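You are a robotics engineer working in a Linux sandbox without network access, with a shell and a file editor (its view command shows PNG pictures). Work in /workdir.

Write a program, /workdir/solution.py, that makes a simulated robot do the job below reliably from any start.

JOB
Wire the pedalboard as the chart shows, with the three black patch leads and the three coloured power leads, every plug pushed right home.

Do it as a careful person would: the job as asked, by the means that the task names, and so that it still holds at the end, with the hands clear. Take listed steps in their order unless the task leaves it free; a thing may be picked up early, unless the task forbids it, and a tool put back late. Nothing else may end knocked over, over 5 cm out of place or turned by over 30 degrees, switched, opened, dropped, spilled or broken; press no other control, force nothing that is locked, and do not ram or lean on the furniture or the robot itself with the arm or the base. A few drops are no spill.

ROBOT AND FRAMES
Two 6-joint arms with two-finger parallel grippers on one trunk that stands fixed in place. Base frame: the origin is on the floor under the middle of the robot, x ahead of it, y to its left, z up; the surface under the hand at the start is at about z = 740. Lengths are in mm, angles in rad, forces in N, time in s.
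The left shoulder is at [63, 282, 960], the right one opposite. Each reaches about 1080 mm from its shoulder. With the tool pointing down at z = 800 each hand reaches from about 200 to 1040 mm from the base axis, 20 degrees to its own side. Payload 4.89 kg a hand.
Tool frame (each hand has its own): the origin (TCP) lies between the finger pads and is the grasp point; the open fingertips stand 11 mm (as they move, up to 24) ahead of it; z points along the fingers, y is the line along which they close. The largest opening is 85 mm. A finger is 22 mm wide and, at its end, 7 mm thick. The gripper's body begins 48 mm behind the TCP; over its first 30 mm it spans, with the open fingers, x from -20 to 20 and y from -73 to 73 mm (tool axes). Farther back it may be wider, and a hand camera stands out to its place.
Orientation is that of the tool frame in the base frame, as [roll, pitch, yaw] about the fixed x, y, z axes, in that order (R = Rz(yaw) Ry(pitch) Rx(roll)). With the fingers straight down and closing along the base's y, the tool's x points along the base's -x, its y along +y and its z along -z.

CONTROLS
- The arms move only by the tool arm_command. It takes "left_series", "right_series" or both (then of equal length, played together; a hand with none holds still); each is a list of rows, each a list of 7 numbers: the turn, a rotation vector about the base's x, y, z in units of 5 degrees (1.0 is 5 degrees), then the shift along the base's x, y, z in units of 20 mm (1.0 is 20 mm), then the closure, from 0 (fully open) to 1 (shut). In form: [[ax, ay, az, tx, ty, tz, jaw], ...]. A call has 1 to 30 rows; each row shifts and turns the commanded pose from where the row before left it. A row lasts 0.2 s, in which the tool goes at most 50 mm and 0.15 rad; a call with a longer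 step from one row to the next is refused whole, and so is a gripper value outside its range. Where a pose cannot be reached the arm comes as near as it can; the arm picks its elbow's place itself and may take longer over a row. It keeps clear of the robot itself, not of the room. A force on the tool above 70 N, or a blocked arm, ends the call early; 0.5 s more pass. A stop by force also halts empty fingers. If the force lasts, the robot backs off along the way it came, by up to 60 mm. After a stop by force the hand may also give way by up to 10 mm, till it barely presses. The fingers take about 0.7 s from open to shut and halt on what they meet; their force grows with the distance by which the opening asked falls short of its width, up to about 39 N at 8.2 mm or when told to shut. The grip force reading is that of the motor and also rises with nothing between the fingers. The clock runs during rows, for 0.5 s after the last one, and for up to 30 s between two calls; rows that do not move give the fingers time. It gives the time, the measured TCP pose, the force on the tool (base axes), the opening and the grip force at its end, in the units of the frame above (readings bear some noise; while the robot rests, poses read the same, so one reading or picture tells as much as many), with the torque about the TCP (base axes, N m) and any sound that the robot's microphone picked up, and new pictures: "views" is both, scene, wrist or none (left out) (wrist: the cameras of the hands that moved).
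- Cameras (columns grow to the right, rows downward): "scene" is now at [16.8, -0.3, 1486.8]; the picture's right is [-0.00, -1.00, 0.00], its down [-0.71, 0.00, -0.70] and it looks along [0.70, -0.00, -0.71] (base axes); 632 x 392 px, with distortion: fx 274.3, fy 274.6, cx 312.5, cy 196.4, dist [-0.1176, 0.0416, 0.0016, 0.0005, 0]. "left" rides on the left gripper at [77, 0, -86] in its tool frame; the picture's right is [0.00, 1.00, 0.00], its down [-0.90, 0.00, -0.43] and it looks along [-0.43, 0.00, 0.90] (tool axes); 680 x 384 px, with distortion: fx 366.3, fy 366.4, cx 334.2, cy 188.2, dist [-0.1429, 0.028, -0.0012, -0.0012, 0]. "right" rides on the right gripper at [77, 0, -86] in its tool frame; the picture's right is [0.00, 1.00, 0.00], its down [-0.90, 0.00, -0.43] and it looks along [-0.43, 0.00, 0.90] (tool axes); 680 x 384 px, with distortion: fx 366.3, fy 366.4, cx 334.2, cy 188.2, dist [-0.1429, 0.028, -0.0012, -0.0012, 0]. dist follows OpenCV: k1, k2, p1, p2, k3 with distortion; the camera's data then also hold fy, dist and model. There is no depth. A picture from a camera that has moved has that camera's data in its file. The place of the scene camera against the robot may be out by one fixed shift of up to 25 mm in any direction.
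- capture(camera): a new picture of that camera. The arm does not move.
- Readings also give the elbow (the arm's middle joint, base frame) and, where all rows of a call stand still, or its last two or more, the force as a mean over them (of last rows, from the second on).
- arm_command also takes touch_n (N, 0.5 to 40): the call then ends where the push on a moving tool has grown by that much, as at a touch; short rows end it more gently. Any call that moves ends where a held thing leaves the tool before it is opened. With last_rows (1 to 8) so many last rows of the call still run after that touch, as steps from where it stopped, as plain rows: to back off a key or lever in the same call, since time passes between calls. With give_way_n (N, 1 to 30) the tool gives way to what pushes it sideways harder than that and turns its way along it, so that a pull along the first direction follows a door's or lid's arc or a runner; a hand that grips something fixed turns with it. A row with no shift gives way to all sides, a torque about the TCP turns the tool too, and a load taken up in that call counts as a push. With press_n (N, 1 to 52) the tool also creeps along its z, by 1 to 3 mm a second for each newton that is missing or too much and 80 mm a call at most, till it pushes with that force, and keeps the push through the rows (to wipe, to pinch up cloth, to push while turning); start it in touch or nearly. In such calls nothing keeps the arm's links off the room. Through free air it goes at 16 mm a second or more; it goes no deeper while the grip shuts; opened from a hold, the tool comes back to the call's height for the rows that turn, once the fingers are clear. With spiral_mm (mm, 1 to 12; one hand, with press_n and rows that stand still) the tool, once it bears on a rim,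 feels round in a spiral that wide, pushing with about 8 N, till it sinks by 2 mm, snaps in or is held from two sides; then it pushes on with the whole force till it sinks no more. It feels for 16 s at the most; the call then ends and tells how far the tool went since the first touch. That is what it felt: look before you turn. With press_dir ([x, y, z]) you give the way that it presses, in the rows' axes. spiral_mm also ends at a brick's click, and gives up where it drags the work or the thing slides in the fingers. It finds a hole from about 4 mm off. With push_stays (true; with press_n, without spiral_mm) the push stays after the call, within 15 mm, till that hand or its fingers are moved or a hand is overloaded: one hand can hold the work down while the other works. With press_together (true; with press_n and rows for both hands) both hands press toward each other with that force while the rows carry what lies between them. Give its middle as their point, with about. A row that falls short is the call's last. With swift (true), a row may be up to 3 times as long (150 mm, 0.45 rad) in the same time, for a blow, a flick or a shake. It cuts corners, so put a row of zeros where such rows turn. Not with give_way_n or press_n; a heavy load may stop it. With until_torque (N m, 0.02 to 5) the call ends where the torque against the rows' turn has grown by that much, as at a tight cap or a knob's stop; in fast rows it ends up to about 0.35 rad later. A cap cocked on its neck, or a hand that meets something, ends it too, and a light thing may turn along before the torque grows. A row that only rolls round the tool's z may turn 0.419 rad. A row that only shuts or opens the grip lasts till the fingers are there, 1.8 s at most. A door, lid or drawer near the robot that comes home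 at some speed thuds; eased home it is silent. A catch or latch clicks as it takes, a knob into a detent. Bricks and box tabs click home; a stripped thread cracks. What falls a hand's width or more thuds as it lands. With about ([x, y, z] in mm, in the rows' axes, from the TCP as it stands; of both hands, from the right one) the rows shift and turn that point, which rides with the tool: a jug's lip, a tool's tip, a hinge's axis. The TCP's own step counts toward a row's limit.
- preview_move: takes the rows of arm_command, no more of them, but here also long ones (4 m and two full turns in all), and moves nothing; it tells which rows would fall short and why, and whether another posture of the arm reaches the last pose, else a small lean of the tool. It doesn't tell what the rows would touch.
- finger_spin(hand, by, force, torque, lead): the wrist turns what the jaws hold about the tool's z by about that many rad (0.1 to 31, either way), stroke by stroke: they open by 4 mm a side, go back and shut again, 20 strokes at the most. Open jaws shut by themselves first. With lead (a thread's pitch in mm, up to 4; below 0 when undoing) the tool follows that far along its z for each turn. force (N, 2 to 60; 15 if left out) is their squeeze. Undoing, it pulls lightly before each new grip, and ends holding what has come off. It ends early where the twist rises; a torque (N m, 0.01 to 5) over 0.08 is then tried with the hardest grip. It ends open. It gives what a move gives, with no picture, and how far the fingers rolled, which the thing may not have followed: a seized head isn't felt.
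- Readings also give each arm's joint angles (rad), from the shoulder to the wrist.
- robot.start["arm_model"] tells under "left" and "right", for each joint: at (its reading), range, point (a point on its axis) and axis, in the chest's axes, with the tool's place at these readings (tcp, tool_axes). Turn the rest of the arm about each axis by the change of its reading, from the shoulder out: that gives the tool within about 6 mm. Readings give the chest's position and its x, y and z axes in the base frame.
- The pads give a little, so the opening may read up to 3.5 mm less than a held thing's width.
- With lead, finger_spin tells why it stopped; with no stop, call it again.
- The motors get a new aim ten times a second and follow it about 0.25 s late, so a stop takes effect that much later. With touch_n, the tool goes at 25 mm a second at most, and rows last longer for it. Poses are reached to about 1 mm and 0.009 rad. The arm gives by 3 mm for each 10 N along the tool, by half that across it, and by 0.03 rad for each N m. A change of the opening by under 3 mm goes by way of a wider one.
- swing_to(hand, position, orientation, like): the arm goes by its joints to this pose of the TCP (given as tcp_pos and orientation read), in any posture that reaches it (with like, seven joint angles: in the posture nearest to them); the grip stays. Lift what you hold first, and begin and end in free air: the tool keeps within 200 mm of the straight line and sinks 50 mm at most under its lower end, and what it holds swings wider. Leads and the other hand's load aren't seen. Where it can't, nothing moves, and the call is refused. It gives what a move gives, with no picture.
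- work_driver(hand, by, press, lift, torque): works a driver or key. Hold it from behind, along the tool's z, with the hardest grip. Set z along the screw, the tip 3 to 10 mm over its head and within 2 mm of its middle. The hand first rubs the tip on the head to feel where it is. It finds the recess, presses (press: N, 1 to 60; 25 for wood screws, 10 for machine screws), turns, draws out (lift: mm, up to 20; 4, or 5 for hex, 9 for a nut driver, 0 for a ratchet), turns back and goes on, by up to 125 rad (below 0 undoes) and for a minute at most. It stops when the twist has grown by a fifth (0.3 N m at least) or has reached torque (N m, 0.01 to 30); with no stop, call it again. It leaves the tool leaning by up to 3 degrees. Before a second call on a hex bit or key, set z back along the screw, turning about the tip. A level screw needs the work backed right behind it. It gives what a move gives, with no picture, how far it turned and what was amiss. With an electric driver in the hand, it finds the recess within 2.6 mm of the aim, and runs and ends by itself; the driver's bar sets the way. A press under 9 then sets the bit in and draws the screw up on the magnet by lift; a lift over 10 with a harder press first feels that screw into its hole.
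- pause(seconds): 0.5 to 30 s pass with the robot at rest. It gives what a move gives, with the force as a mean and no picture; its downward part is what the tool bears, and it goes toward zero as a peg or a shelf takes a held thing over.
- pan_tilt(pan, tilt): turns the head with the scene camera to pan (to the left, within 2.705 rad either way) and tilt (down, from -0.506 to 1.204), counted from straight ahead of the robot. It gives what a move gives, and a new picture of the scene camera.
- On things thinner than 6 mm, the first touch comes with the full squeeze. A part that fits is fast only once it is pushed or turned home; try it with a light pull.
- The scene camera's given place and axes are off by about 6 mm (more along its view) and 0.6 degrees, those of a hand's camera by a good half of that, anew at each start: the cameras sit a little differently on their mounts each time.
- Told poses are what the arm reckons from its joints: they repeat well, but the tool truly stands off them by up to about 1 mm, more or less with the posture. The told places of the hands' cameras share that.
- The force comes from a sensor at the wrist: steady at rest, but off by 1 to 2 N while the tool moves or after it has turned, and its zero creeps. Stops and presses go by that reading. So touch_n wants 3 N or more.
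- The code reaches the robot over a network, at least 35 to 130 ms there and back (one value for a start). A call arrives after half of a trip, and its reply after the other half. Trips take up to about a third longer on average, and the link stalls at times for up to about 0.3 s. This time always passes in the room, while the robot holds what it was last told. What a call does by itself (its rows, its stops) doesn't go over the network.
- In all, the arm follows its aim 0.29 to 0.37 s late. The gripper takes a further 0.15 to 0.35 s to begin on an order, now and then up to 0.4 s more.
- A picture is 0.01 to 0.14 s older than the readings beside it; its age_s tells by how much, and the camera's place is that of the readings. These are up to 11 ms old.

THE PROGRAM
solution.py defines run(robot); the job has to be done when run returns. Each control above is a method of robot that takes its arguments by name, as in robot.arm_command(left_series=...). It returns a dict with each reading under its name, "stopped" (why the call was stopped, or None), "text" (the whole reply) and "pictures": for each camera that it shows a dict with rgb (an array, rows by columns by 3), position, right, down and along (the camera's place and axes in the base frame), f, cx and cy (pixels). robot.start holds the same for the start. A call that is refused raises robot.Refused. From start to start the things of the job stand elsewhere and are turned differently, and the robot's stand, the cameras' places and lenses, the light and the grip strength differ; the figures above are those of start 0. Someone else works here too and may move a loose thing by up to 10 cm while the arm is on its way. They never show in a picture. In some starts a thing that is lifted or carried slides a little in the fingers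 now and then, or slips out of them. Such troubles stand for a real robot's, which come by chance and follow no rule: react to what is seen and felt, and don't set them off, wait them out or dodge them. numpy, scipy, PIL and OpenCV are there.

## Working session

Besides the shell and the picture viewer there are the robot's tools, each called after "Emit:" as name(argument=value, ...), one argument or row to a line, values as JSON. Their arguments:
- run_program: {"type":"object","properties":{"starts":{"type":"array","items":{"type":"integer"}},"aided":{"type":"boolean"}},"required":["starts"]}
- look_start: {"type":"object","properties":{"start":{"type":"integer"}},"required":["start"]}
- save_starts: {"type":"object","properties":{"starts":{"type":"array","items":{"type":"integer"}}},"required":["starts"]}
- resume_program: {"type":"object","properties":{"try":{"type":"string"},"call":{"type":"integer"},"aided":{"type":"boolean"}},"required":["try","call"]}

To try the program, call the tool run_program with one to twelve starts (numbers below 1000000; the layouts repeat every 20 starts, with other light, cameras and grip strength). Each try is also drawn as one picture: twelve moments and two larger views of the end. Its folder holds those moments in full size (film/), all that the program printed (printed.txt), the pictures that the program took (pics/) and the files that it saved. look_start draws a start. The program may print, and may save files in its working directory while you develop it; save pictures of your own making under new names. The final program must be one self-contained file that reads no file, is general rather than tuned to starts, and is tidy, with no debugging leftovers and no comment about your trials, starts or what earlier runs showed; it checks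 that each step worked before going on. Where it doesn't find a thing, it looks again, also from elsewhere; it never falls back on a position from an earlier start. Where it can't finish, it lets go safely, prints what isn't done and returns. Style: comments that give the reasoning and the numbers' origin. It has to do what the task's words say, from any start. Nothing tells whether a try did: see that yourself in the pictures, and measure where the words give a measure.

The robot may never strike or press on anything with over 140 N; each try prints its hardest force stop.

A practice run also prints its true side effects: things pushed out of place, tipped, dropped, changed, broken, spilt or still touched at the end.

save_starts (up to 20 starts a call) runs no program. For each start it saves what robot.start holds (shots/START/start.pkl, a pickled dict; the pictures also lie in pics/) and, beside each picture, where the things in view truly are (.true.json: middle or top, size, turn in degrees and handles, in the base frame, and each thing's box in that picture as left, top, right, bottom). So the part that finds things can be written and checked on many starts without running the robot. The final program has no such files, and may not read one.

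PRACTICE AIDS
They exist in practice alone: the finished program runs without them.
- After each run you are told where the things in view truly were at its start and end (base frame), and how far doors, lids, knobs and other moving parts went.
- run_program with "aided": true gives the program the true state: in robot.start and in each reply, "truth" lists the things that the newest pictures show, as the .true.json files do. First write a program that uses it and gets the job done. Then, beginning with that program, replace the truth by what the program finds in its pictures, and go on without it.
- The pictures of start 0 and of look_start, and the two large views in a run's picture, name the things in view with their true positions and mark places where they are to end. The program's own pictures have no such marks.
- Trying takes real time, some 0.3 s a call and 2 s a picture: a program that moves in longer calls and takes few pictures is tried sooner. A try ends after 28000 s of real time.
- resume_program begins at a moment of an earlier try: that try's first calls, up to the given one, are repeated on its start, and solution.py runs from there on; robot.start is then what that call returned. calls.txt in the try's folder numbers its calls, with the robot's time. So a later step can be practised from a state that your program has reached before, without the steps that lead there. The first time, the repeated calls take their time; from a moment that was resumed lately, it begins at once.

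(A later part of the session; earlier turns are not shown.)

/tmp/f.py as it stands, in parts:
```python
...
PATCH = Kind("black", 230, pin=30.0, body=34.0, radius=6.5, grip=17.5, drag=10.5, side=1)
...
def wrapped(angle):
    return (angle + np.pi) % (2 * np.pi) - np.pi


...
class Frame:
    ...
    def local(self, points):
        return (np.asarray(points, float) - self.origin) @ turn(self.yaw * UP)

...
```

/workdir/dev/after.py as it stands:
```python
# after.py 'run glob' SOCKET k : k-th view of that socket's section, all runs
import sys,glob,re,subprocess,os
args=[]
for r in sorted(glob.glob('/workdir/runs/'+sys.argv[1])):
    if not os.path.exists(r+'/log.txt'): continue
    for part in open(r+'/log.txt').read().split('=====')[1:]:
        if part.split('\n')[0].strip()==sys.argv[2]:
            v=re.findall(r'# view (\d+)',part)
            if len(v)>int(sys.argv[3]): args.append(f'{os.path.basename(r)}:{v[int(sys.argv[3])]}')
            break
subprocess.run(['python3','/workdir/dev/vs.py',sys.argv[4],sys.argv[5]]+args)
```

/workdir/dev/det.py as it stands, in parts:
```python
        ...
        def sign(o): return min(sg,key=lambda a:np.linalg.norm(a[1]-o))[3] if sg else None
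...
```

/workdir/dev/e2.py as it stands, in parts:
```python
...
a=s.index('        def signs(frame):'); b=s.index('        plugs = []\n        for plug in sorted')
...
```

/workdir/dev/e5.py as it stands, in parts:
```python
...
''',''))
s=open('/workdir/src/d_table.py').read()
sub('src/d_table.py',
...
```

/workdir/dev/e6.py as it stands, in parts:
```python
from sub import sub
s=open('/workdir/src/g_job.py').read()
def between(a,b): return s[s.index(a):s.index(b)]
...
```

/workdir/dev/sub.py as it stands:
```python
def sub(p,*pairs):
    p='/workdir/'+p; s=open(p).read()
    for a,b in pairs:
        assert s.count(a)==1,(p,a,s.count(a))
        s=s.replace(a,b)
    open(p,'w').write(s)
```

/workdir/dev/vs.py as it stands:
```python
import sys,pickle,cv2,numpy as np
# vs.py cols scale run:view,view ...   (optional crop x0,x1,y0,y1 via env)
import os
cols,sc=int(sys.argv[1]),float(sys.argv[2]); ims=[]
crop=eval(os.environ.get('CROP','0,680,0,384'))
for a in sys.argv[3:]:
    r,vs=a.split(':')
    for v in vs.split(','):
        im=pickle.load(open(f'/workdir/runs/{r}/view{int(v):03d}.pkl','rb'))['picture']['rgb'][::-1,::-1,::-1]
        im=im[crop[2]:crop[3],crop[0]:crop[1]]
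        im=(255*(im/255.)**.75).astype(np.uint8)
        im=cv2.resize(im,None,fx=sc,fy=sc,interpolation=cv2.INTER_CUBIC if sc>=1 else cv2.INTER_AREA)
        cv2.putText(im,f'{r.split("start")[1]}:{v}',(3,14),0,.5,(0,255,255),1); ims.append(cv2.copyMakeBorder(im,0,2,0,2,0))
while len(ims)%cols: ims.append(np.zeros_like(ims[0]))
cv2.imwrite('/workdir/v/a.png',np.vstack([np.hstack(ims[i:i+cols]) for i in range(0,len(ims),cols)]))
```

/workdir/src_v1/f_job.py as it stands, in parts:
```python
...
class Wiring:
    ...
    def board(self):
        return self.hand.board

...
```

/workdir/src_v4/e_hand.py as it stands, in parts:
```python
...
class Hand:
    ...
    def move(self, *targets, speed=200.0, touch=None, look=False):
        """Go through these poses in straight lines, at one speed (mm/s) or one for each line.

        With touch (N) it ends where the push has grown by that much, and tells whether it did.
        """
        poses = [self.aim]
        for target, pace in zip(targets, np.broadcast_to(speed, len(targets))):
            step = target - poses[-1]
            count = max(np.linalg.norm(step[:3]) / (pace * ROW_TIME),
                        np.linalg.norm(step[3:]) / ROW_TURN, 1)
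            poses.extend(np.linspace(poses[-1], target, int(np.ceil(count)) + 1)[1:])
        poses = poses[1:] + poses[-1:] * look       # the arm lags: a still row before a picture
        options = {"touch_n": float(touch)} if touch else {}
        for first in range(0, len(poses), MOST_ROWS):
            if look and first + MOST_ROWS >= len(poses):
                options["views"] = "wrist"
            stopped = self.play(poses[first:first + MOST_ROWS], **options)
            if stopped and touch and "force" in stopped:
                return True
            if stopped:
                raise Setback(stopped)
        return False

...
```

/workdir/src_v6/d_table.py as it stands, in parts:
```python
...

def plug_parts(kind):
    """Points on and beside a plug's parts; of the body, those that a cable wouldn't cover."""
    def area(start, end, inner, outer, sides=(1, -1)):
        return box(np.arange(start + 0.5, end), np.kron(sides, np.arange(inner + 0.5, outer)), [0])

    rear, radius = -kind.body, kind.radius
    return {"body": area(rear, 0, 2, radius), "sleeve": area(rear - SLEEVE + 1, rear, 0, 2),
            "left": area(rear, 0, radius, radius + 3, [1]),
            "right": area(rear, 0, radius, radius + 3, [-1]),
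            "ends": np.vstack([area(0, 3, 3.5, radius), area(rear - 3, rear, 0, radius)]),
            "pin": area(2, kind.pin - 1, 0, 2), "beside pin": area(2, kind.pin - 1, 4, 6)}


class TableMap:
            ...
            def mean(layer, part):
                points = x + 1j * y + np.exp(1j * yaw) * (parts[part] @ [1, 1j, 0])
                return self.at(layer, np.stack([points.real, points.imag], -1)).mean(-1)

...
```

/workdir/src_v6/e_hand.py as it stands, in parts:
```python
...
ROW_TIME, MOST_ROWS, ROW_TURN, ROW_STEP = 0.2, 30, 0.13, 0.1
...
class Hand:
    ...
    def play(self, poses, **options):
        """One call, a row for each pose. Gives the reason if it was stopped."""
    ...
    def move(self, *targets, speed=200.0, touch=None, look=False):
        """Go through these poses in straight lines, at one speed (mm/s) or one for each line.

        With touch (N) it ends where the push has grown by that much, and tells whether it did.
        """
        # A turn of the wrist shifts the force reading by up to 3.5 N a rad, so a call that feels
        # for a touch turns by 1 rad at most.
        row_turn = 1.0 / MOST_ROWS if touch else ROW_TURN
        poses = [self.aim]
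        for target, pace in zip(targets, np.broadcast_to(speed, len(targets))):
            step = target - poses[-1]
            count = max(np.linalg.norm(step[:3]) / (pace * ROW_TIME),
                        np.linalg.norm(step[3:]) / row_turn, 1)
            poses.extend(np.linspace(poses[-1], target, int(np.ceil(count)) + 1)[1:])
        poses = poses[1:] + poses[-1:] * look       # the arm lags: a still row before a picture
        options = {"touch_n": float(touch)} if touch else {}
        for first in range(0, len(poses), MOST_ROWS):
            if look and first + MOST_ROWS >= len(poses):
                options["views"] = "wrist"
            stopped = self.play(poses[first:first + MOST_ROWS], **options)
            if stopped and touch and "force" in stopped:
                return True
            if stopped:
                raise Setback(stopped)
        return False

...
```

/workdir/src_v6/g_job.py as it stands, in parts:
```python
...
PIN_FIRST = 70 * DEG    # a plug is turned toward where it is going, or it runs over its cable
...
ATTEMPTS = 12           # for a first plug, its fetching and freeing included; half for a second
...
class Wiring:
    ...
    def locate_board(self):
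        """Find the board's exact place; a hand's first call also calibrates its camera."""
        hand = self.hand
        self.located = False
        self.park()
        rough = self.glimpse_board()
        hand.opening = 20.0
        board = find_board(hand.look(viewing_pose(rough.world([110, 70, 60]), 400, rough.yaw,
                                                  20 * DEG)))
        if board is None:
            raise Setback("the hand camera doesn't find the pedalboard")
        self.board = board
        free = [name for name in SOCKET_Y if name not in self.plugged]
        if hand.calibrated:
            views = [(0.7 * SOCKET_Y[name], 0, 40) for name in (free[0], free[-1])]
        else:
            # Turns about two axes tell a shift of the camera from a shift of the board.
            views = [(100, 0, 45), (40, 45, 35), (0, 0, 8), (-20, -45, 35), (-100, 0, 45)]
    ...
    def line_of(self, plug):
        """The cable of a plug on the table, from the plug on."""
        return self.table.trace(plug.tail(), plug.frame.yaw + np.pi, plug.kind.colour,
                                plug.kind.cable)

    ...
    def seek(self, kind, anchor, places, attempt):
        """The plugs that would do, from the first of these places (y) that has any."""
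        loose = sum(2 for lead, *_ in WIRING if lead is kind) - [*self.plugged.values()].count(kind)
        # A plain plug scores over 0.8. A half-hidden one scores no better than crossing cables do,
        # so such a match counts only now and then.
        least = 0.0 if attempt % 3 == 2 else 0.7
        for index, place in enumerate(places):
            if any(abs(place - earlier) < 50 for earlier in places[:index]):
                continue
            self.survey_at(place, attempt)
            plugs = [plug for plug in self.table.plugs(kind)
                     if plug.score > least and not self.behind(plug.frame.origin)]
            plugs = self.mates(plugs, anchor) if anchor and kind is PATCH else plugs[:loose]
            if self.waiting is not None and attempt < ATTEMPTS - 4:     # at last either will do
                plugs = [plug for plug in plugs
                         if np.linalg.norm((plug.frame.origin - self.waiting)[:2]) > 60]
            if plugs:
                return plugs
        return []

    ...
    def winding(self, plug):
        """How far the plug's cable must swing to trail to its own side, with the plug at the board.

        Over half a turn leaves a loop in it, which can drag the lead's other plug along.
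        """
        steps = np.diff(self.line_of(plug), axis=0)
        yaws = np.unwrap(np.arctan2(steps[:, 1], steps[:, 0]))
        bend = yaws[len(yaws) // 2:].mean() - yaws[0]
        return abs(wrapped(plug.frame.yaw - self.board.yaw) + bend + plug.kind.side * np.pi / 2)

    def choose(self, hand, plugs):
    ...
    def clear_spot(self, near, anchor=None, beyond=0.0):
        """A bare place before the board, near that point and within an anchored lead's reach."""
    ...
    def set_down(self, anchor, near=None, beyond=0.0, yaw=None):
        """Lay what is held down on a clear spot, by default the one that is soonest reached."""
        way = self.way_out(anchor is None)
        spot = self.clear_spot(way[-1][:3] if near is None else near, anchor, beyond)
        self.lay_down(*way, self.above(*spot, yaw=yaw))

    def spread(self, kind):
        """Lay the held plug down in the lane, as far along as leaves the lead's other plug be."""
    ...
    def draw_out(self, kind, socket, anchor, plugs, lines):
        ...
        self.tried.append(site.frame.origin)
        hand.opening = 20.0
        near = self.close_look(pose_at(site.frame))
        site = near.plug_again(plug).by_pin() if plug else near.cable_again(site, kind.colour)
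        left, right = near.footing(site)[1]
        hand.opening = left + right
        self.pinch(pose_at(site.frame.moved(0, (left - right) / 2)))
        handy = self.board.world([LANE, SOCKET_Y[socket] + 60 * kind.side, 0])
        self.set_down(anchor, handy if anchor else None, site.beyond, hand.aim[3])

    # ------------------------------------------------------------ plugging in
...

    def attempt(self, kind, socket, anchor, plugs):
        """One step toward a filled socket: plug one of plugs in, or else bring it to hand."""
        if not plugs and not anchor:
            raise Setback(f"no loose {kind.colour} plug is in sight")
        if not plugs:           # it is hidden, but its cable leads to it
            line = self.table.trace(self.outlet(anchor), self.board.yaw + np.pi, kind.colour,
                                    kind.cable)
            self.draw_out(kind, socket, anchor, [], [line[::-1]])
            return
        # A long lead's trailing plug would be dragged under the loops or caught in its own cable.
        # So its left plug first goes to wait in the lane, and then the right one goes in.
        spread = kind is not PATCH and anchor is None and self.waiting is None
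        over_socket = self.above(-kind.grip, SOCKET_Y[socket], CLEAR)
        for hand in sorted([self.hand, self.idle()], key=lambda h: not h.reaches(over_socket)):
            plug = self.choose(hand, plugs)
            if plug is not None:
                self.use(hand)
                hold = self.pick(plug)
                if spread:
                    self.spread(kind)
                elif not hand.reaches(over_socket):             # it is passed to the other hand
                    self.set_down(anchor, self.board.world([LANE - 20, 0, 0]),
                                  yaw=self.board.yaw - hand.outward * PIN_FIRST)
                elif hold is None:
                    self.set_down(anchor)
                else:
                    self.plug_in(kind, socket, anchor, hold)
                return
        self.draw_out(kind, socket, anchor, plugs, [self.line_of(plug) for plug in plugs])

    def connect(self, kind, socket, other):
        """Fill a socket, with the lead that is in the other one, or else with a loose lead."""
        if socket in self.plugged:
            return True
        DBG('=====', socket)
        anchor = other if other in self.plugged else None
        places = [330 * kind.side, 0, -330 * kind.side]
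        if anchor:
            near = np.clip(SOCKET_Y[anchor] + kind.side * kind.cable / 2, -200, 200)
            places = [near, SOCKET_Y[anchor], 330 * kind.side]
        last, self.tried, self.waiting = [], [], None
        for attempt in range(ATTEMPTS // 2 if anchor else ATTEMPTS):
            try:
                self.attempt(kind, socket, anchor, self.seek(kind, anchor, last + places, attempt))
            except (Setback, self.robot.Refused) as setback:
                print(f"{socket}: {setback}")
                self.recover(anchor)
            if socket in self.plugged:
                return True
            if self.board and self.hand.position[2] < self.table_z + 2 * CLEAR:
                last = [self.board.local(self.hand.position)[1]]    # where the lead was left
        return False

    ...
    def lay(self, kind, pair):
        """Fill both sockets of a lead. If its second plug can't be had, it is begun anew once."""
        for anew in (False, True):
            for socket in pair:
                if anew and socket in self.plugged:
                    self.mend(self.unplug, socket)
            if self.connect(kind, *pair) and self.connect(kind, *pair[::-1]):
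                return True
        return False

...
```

View /workdir/v/a.png

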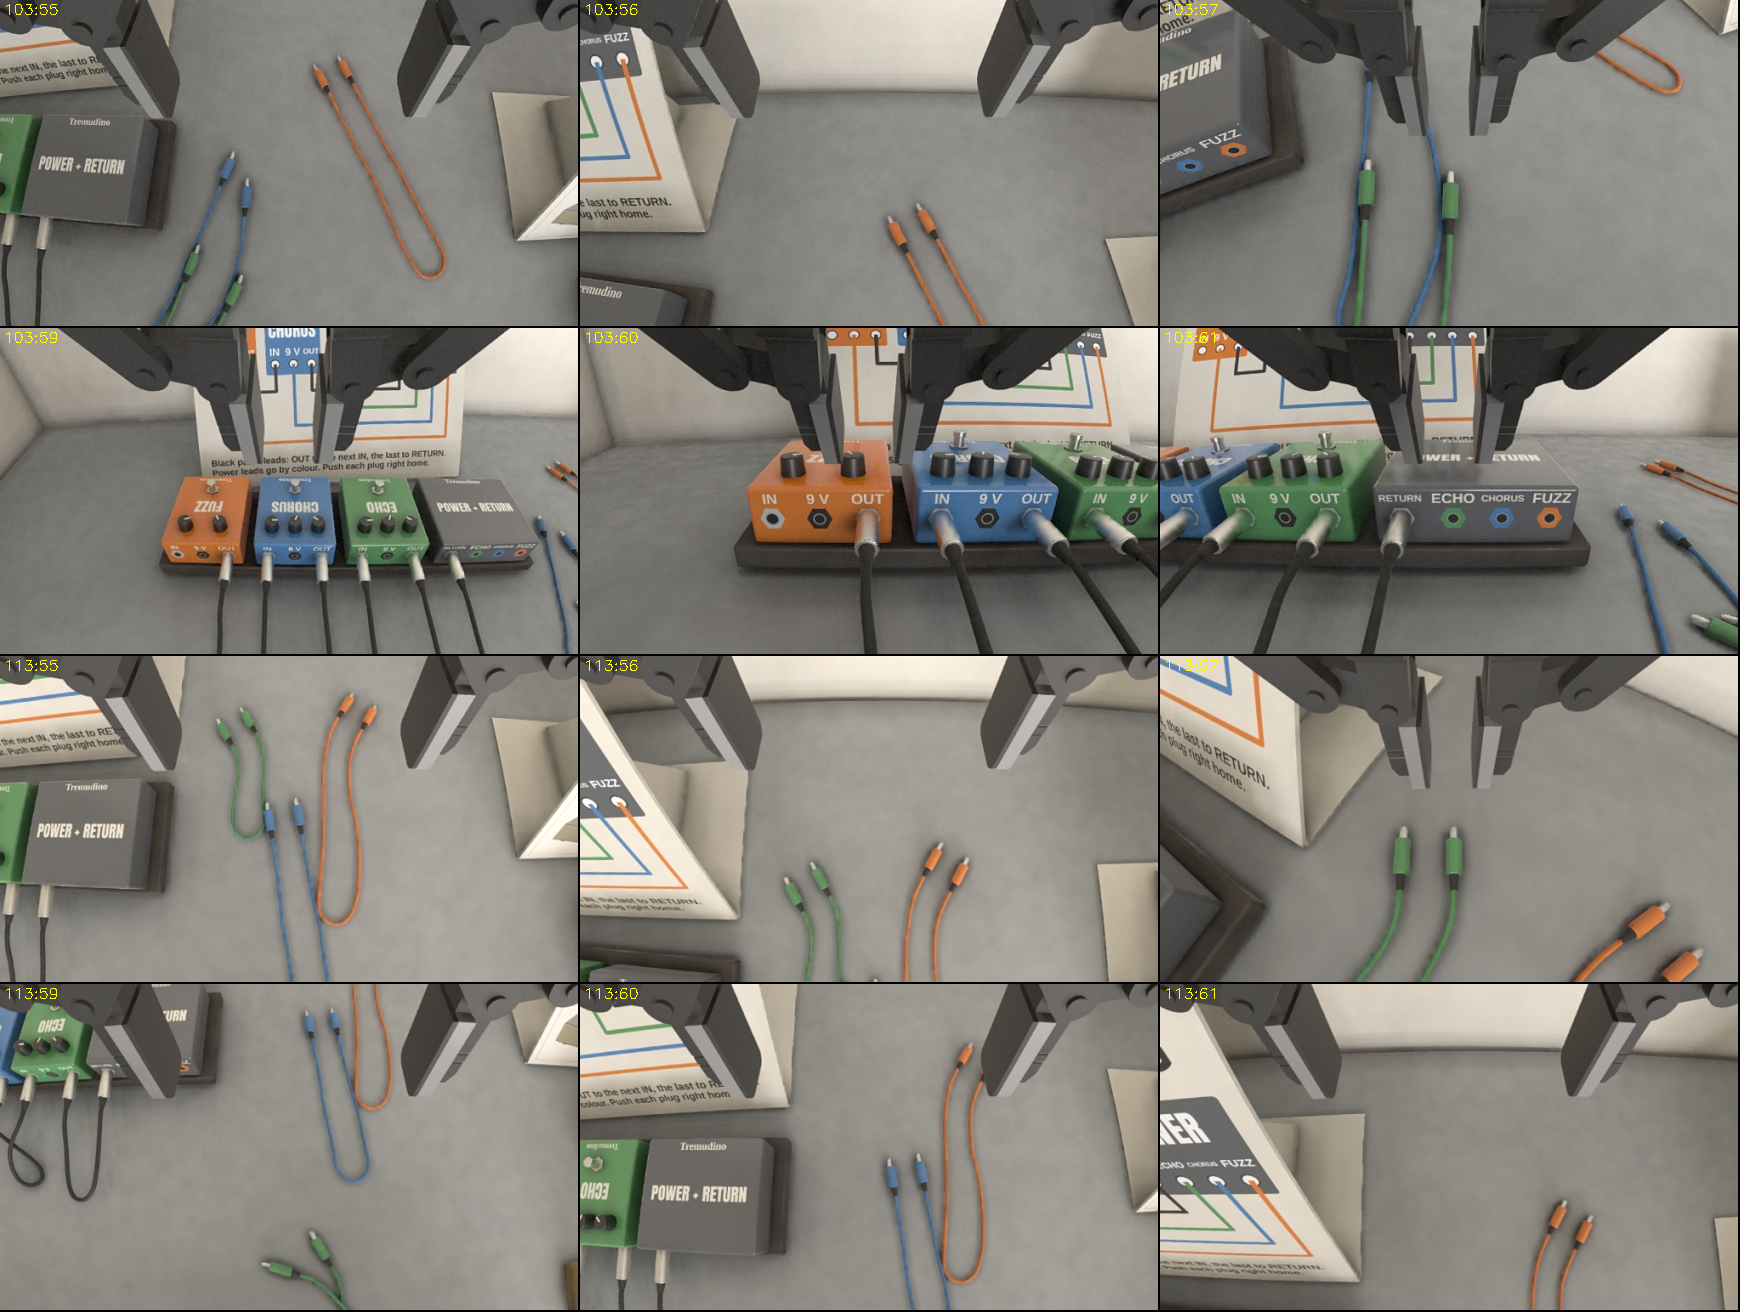

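```bash
cd /workdir && for r in 103 113; do sed -n '/view 56$/,/view 59$/p' runs/023_start$r/log.txt | cut -c1-170; done; python dev/vs.py 3 0.85 023_start103:54,58,62,126,136,139,146,152 023_start113:58,62,122,166
```

```text
   # view 56
   # option [ -53.  -324.8] -21 1.13 3 0 wind 283
   # option [ -24.2 -274.4] -17 1.11 0 None wind 49
> 153 t=461.6 r=851 arm r n=9  p=[737.5, -295.1, 855.3] F=[0.3, -0.2, -3.0] w=16.9 g=0.1  
   # view 57
   # pick [ 740.8 -296.9  744.8] [-0.1 -0.7] -25 1.15
   # true []
> 154 t=463.8 r=853 arm r n=4  p=[726.6, -290.6, 785.4] F=[0.1, 0.1, -3.2] w=16.9 g=0.1  
> 155 t=467.7 r=860 arm r n=16 {'touch_n': 4.0} p=[727.2, -290.1, 764.1] F=[0.4, 0.0, 0.7] w=16.9 g=0.2 stopped in row 16 (right hand): the force on the tool changed by a
> 156 t=469.2 r=866 arm r n=1  p=[726.5, -290.3, 764.8] F=[0.6, 0.0, 1.2] w=9.7 g=42.2  
   # pinch 1.0 9.7 [-0.2  0.1  1. ]
   # view 58
   # edge 1.09
   # hold [17.6 19.5] 3.9 0.98
> 157 t=476.0 r=882 arm r n=30 {'touch_n': 7.0} p=[725.5, -290.3, 823.9] F=[0.1, -0.5, 5.3] w=9.7 g=42.1  
> 158 t=482.5 r=897 arm r n=30 {'touch_n': 7.0} p=[724.1, -290.3, 823.3] F=[0.3, -0.2, 6.6] w=9.7 g=41.8 stopped in row 30 (right hand): the force on the tool changed by 
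> 159 t=486.1 r=906 arm r n=16 {'touch_n': 4.0} p=[723.8, -290.3, 772.0] F=[0.2, 0.1, 0.6] w=9.7 g=42.2 stopped in row 15 (right hand): the force on the tool changed by a
> 160 t=487.4 r=908 arm r n=1  p=[723.8, -290.3, 772.0] F=[0.0, -0.1, 0.1] w=34.6 g=0.1  
> 161 t=489.1 r=910 arm r n=5  p=[723.9, -290.3, 855.8] F=[-0.2, -0.2, -0.1] w=34.6 g=0.0  
> 162 t=492.5 r=912 arm r n=13  p=[450.2, -399.9, 1199.4] F=[-0.3, 0.2, -9.2] w=34.6 g=0.0  
> 163 t=493.5 r=914 pan r n=0 {'pan': 0.021, 'tilt': 0.763} p=[450.2, -399.7, 1199.6] F=[0.0, 0.2, -9.2] w=34.6 g=0.0  
   # board [(1.16, array([783.,  29., 740.])), (1.16, array([783.,  30., 740.])), (1.16, array([783.,  29., 740.])), (0.99, array([1180.,   36.,  740.]))]
> 164 t=497.9 r=920 arm r n=16  p=[713.2, 102.5, 1025.6] F=[-0.7, -0.9, -8.2] w=20.5 g=0.1  
   # view 59
   # view 56
   # option [ 206.7 -284.7] 31 1.09 0 None wind 91
   # option [ 223.8 -313.9] 31 1.07 0 0 wind 252
> 154 t=469.9 r=879 arm r n=7  p=[768.6, -287.1, 856.4] F=[0.3, -0.4, 0.1] w=16.3 g=0.1  
   # view 57
   # pick [ 771.6 -285.8  745.2] [-0.3  0.1] 30 1.11
   # true []
> 155 t=472.2 r=883 arm r n=4  p=[758.1, -293.6, 785.9] F=[0.1, 0.0, -0.4] w=16.3 g=0.0  
> 156 t=475.9 r=885 arm r n=16 {'touch_n': 4.0} p=[758.2, -293.5, 764.5] F=[-0.3, 0.3, 1.1] w=16.3 g=0.1 stopped in row 16 (right hand): the force on the tool changed by 
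> 157 t=477.5 r=889 arm r n=1  p=[758.2, -293.6, 764.5] F=[-0.5, 0.1, 0.1] w=10.0 g=39.1  
   # pinch 0.2999999999999545 10.0 [ 0.  -0.   0.3]
   # view 58
   # edge 1.16
   # hold [16.6 19.2] 0.5 0.94
> 158 t=484.3 r=903 arm r n=30 {'touch_n': 7.0} p=[670.2, -292.6, 823.7] F=[0.3, -0.3, 0.0] w=10.0 g=39.3  
> 159 t=491.0 r=917 arm r n=30 {'touch_n': 7.0} p=[522.4, -290.3, 823.8] F=[0.0, -0.1, 0.1] w=10.0 g=38.7  
> 160 t=497.8 r=929 arm r n=30 {'touch_n': 7.0} p=[376.6, -289.5, 823.5] F=[-0.1, 0.0, -0.4] w=10.0 g=38.8  
> 161 t=500.5 r=935 arm r n=10 {'touch_n': 7.0} p=[328.1, -288.8, 823.6] F=[0.2, 0.6, 0.0] w=10.0 g=38.7  
> 162 t=504.5 r=943 arm r n=16 {'touch_n': 4.0} p=[328.0, -288.9, 765.7] F=[-0.3, -0.3, 0.1] w=10.0 g=38.8  
> 163 t=506.0 r=946 arm r n=1  p=[327.9, -288.9, 765.7] F=[-0.6, -0.2, 0.6] w=35.2 g=0.2  
> 164 t=507.7 r=947 arm r n=5  p=[327.6, -288.9, 856.0] F=[-0.6, 0.8, -0.2] w=35.2 g=0.0  
> 165 t=510.7 r=950 arm r n=11  p=[434.1, -299.3, 999.8] F=[-0.7, 0.8, -0.4] w=85.2 g=0.0  
   # view 59
```

View /workdir/v/a.png

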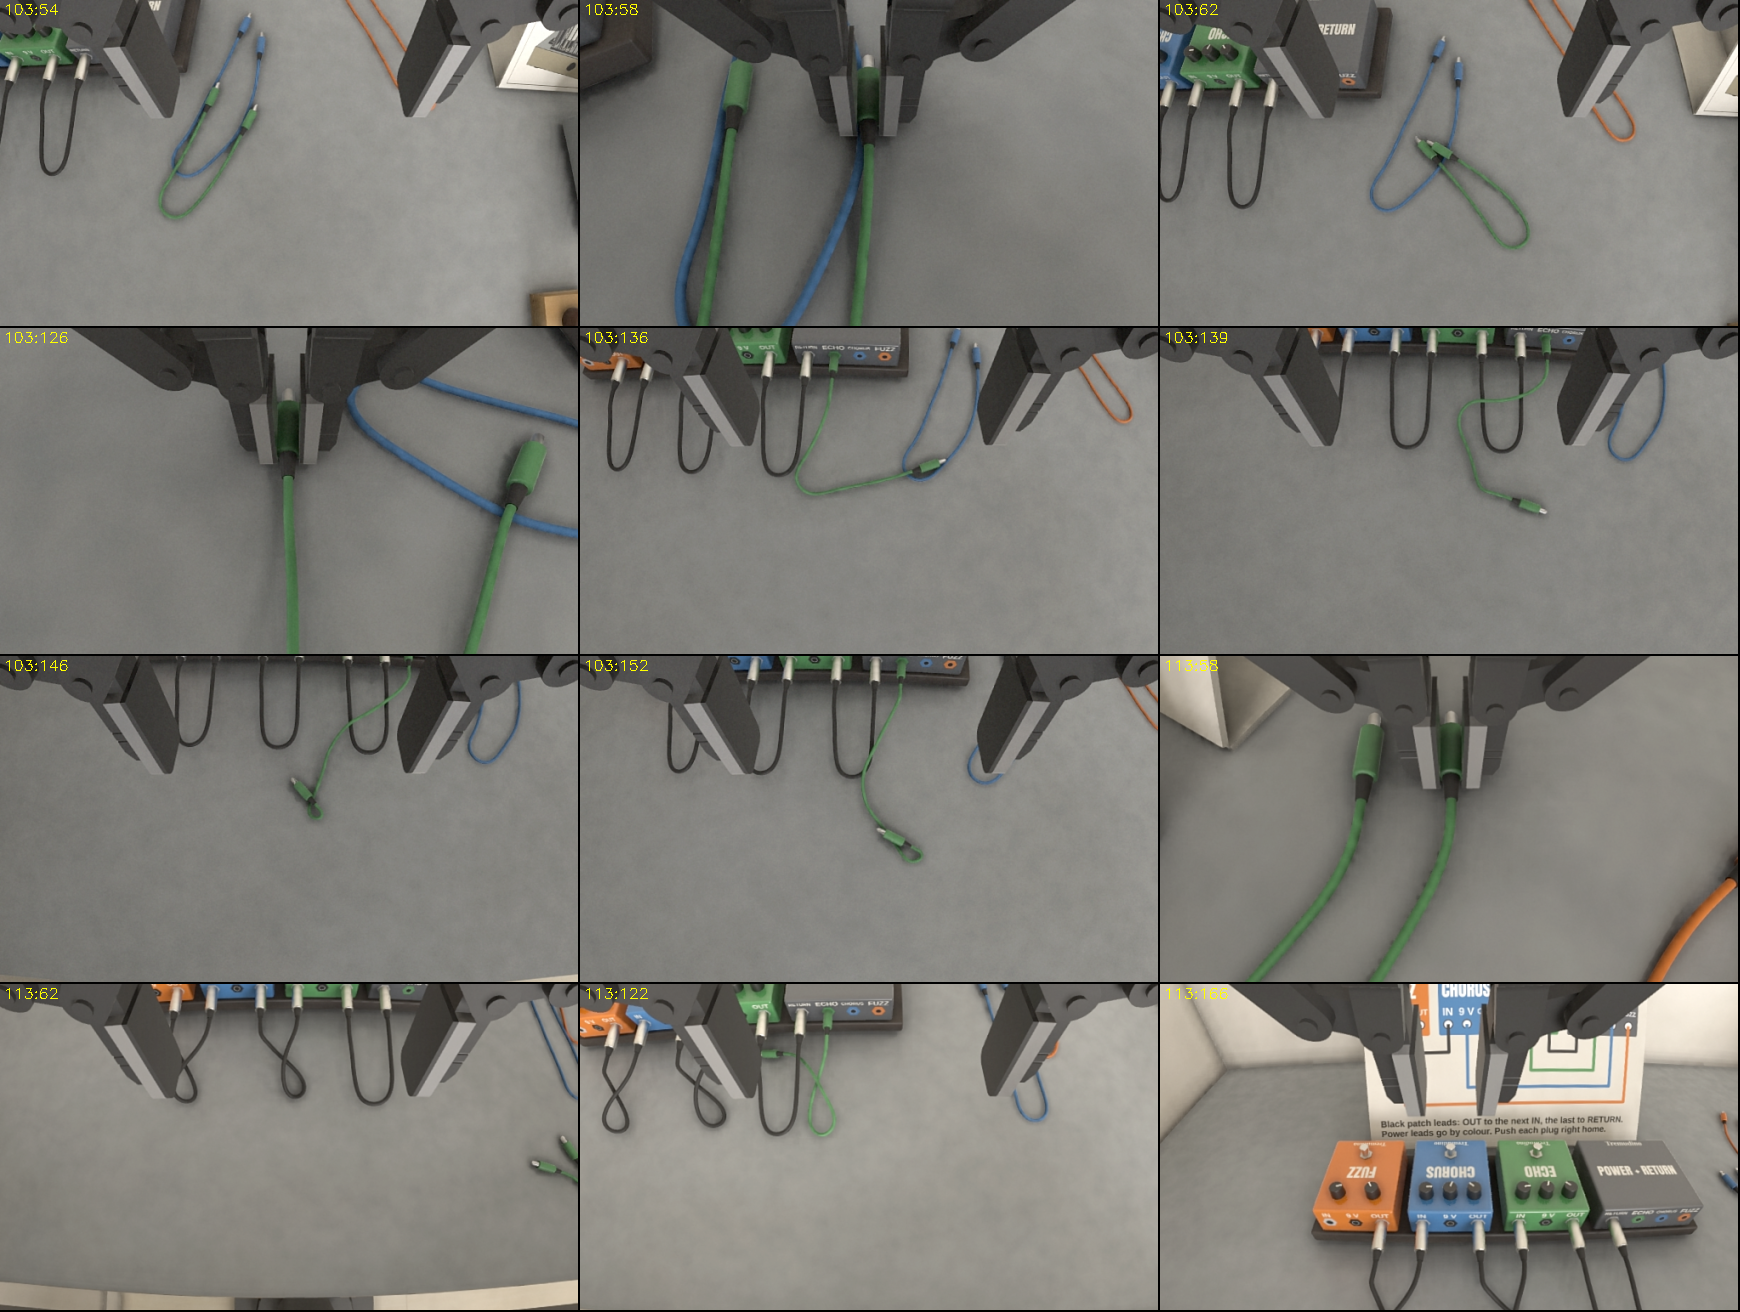

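```bash
cd /workdir && python dev/after.py '023_*' 'ECHO 9V' 0 5 0.5; cp v/a.png v/1.png; python dev/after.py '023_*' 'CHORUS 9V' 0 5 0.5; cp v/a.png v/2.png;  python dev/after.py '023_*' 'FUZZ 9V' 0 5 0.5; python -c "
import cv2,numpy as np
cv2.imwrite('v/a.png',np.vstack([cv2.imread(f'v/{n}.png') for n in '12a']))"
```

```text
(no output)
```

View /workdir/v/a.png

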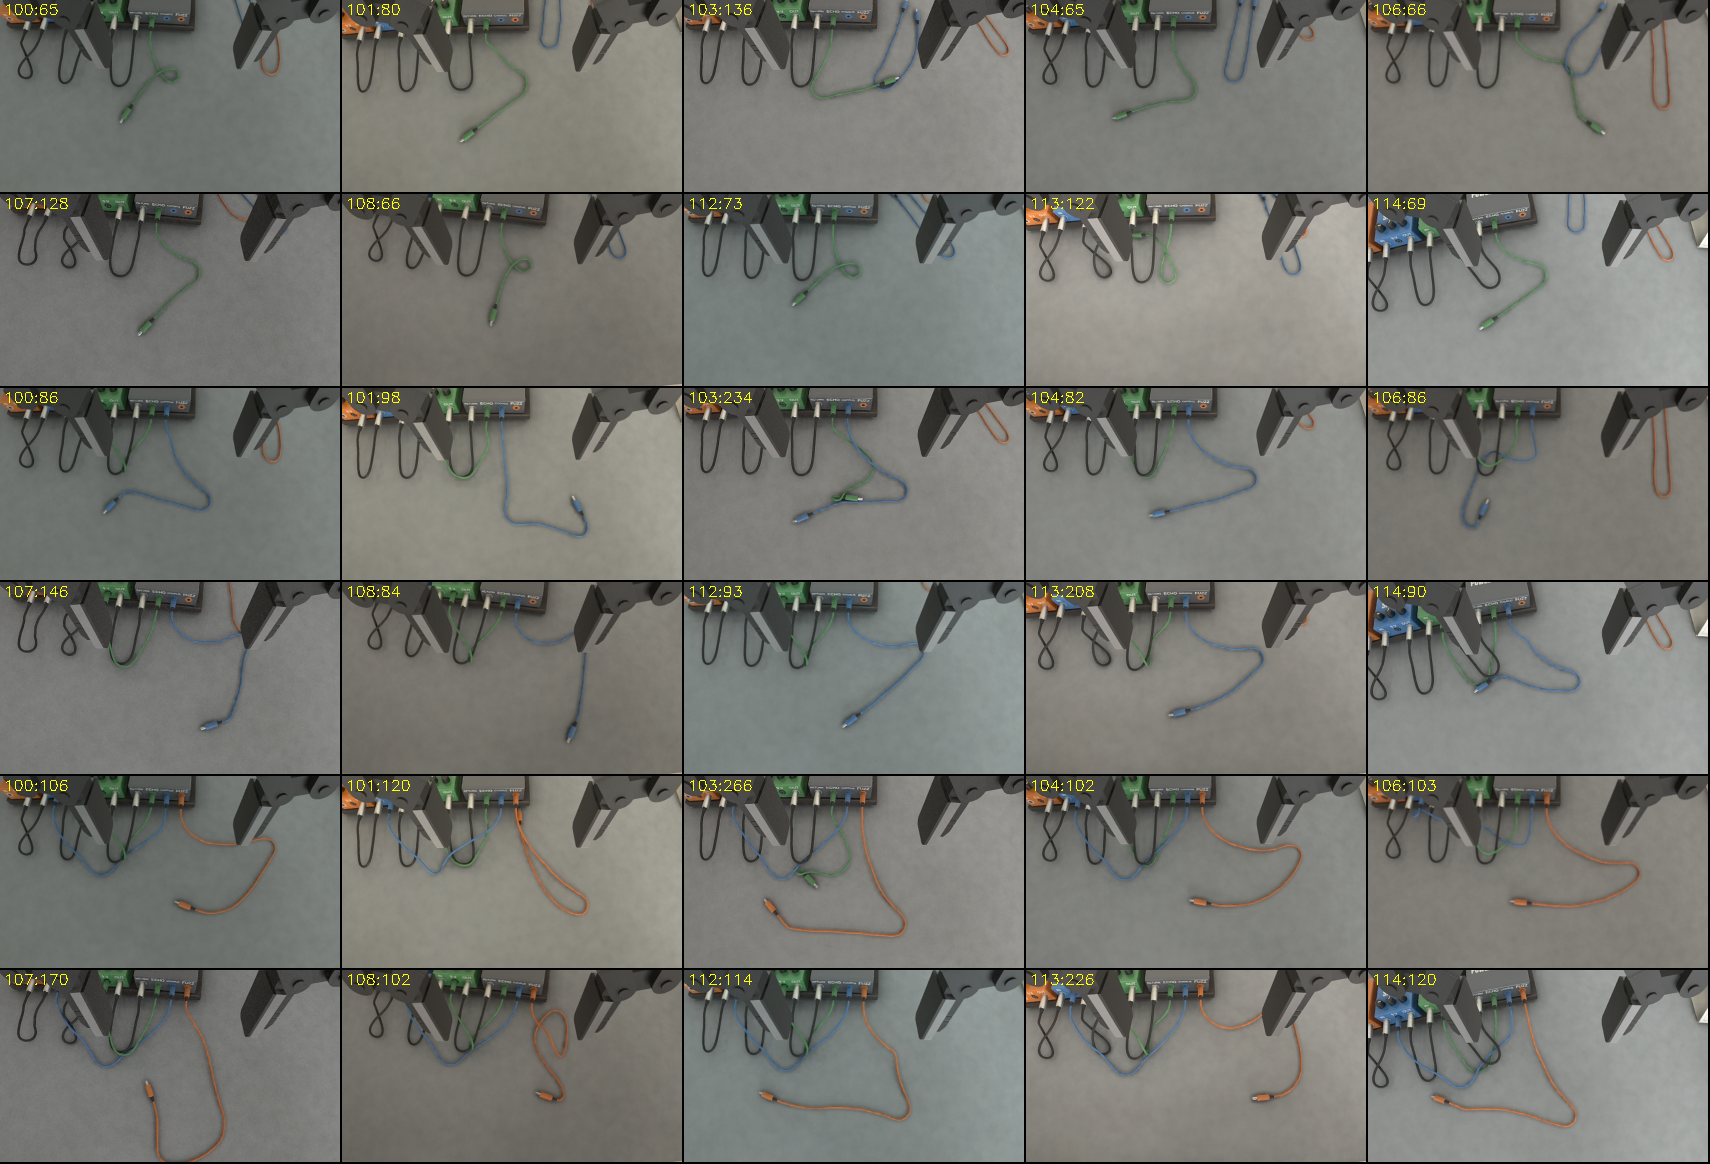

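```bash
cd /workdir && python - <<'E'
import sys; sys.path.insert(0,'dev')
from sub import sub
sub('src/e_hand.py',
('''        # A turn of the wrist shifts the force reading by up to 3.5 N a rad, so a call that feels
        # for a touch turns by 1 rad at most.
        row_turn = 1.0 / MOST_ROWS if touch else ROW_TURN
''',''),
('/ row_turn, 1)','/ ROW_TURN, 1)'),
('''        for first in range(0, len(poses), MOST_ROWS):
            if look and first + MOST_ROWS >= len(poses):
                options["views"] = "wrist"
            stopped = self.play(poses[first:first + MOST_ROWS], **options)
''','''        while poses:
            count = min(len(poses), MOST_ROWS)
            # A turn of the wrist shifts the force reading by up to 7 N a rad, like a touch.
            while touch and count > 1 and np.linalg.norm((poses[count - 1] - self.aim)[3:]) > 0.4:
                count -= 1
            if look and count == len(poses):
                options["views"] = "wrist"
            stopped, poses = self.play(poses[:count], **options), poses[count:]
'''))
sub('src/d_table.py',
('''def plug_parts(kind):''','''def bend_of(line):
    """The angle by which a line turns from its start to its second half, loops counted."""
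    steps = np.diff(line, axis=0)
    yaws = np.unwrap(np.arctan2(steps[:, 1], steps[:, 0]))
    return yaws[len(yaws) // 2:].mean() - yaws[0]


def plug_parts(kind):'''))
sub('src/g_job.py',
('''        steps = np.diff(self.line_of(plug), axis=0)
        yaws = np.unwrap(np.arctan2(steps[:, 1], steps[:, 0]))
        bend = yaws[len(yaws) // 2:].mean() - yaws[0]
        return abs(wrapped(plug.frame.yaw - self.board.yaw) + bend + plug.kind.side * np.pi / 2)
''','''        return abs(wrapped(plug.frame.yaw - self.board.yaw) + bend_of(self.line_of(plug))
                   + plug.kind.side * np.pi / 2)
'''),
('''        for index, place in enumerate(places):
''','''        if self.waiting is not None:
            places = [self.board.local(self.waiting)[1], *places]
        for index, place in enumerate(places):
'''),
('''            if self.waiting is not None and attempt < ATTEMPTS - 4:     # at last either will do
                plugs = [plug for plug in plugs
                         if np.linalg.norm((plug.frame.origin - self.waiting)[:2]) > 60]
''','''            if self.waiting is not None:
                spans = [np.linalg.norm((plug.frame.origin - self.waiting)[:2]) for plug in plugs]
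                if index == 0 and [span < 60 for span in spans if span < 110] != [True]:
                    self.waiting = None             # it has moved, or the other one came along
                else:
                    plugs = [plug for plug, span in zip(plugs, spans) if span >= 110]
'''),
('''        spot = self.clear_spot(way[-1][:3] if near is None else near, anchor, beyond)
''','''        spot = self.clear_spot(way[-1][:3] if near is None else near, anchor, beyond)
        if yaw is None:         # a lead's first plug is its right one, and each points outward
            yaw = self.board.yaw + (PIN_FIRST if anchor else -PIN_FIRST)
'''),
('''        hand = self.hand

        def pose_at(frame):
            yaw = wrapped(2 * frame.yaw) / 2
            either_way = yaw, yaw - np.pi * np.sign(yaw)
''','''        hand = self.hand
        # Where pulling hasn't helped, the plug may lie on a bend of its own cable: turn that out.
        bend = bend_of(lines[0]) if anchor and len(self.tried) > 1 else 0.0

        def pose_at(frame):
            yaw = wrapped(2 * frame.yaw) / 2
            either_way = sorted([yaw, yaw - np.pi * np.sign(yaw)], key=lambda y: abs(y + bend / 2))
'''),
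('''        self.set_down(anchor, handy if anchor else None, site.beyond, hand.aim[3])
''','''        yaw = np.clip(hand.aim[3] + bend * (site.beyond < 30), -2.2, 2.2)
        self.set_down(anchor, handy if anchor else None, site.beyond, yaw)
'''),
('''    def attempt(self, kind, socket, anchor, plugs):
        """One step toward a filled socket: plug one of plugs in, or else bring it to hand."""
''','''    def advance(self, kind, socket, anchor, places, attempt):
        """One step toward a filled socket: find a plug and put it in, or else bring it to hand."""
        plugs = self.seek(kind, anchor, places, attempt)
'''),
('''        spread = kind is not PATCH and anchor is None and self.waiting is None
''','''        spread = (kind is not PATCH and anchor is None and self.waiting is None
                  and attempt < ATTEMPTS - 4)
        if spread:
            plugs = [min(plugs, key=self.winding)]
'''),
('self.attempt(kind, socket, anchor, self.seek(kind, anchor, last + places, attempt))','self.advance(kind, socket, anchor, last + places, attempt)'),
('''If its second plug can't be had, it is begun anew once."""
        for anew in (False, True):''','''Where a plug can't be had, the lead is begun anew."""
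        for anew in (False, True, True):'''))
E
dev/mk.sh; dev/final.sh /tmp/f.py; cat dev/rs.py; grep -n 'view 14[2-6]$' -B1 runs/023_start103/log.txt | cut -c1-60; grep -n '===== FUZZ OUT' -B6 runs/020_start87/log.txt | cut -c1-60 | head -8;  grep -n '===== FUZZ OUT' -B6 runs/023_start107/log.txt | cut -c1-60 | head -8
```

```text
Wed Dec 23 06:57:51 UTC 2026
1512 /tmp/f.py
# rs.py run call [code]: debug build that resumes with the state of that moment
import sys,re,glob,pickle,subprocess
run,call=sys.argv[1],int(sys.argv[2]); code=sys.argv[3] if len(sys.argv)>3 else 'pass'
L=open(f'/workdir/runs/{run}/log.txt').read().split(f'\n> {call+1} ')[0]
done=[p.split('\n')[0].strip() for p in L.split('=====')[1:] if re.search(r'# gap -?\d',p)]
M={}
for f in sorted(glob.glob(f'/workdir/runs/{run}/view*.pkl')):
    d=pickle.load(open(f,'rb'))
    if d['call']>call: break
    M[d['side']]=d['mount'].tolist(); side=d['side']; B=d['board']
m=open('/workdir/src/z_run.py').read().replace('    JOB(job)\n',f'''    JOB(job)
    job.plugged={{n:k for k,*p in WIRING for n in p if n in {done}}}
    for s,m in {M}.items():
        h=getattr(job,s); h.mount=np.array(m); h.calibrated=any(m)
    job.hand=job.{side}; job.board=Frame(np.array({B[0].tolist()}),{float(B[1])}); job.located=True; job.table_z={float(B[0][2])}
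    {code}
''')
open('/workdir/dev/main_rs.py','w').write(m); print(done,side)
subprocess.run(['/workdir/dev/mk.sh','dev/main_rs.py'])
650-   # pinch 0.40000000000009095 10.1 [-0.1 -0.6  0.4]
651:   # view 142
--
665-> 318 t=964.8 r=1603 arm r n=16  p=[711.8, 103.3, 1025.7
666:   # view 143
--
668-> 319 t=967.2 r=1606 arm r n=6  p=[759.0, 171.6, 859.7] 
669:   # view 144
--
671-> 320 t=970.0 r=1609 arm r n=9  p=[744.6, -113.8, 860.2]
672:   # view 145
--
674-> 321 t=972.6 r=1613 arm r n=8  p=[551.2, 31.3, 999.6] F
675:   # view 146
291-> 128 t=367.0 r=598 arm l n=1  p=[789.5, 131.9, 800.9] F
292-> 129 t=368.4 r=600 arm l n=1  p=[788.6, 132.1, 800.9] F
293-> 130 t=369.8 r=602 arm l n=4  p=[788.5, 131.9, 857.0] F
294-   # view 44
295-   # gap -0.19999999999816964
296-   # true []
297:   # ===== FUZZ OUT
--
295-> 130 t=393.0 r=758 arm l n=1  p=[790.3, 132.2, 800.6] F
296-> 131 t=394.5 r=761 arm l n=1  p=[790.3, 132.2, 800.5] F
297-> 132 t=396.1 r=765 arm l n=4  p=[790.3, 132.1, 856.2] F
298-   # view 46
299-   # gap -0.29999999999816396
300-   # true []
301:   # ===== FUZZ OUT
--
```

```bash
cd /workdir && python dev/vs.py 4 0.62 023_start107:43,47,48,54,62,63,75,81 023_start101:104,109,110,112,113,114,116,156
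```

```text
(no output)
```

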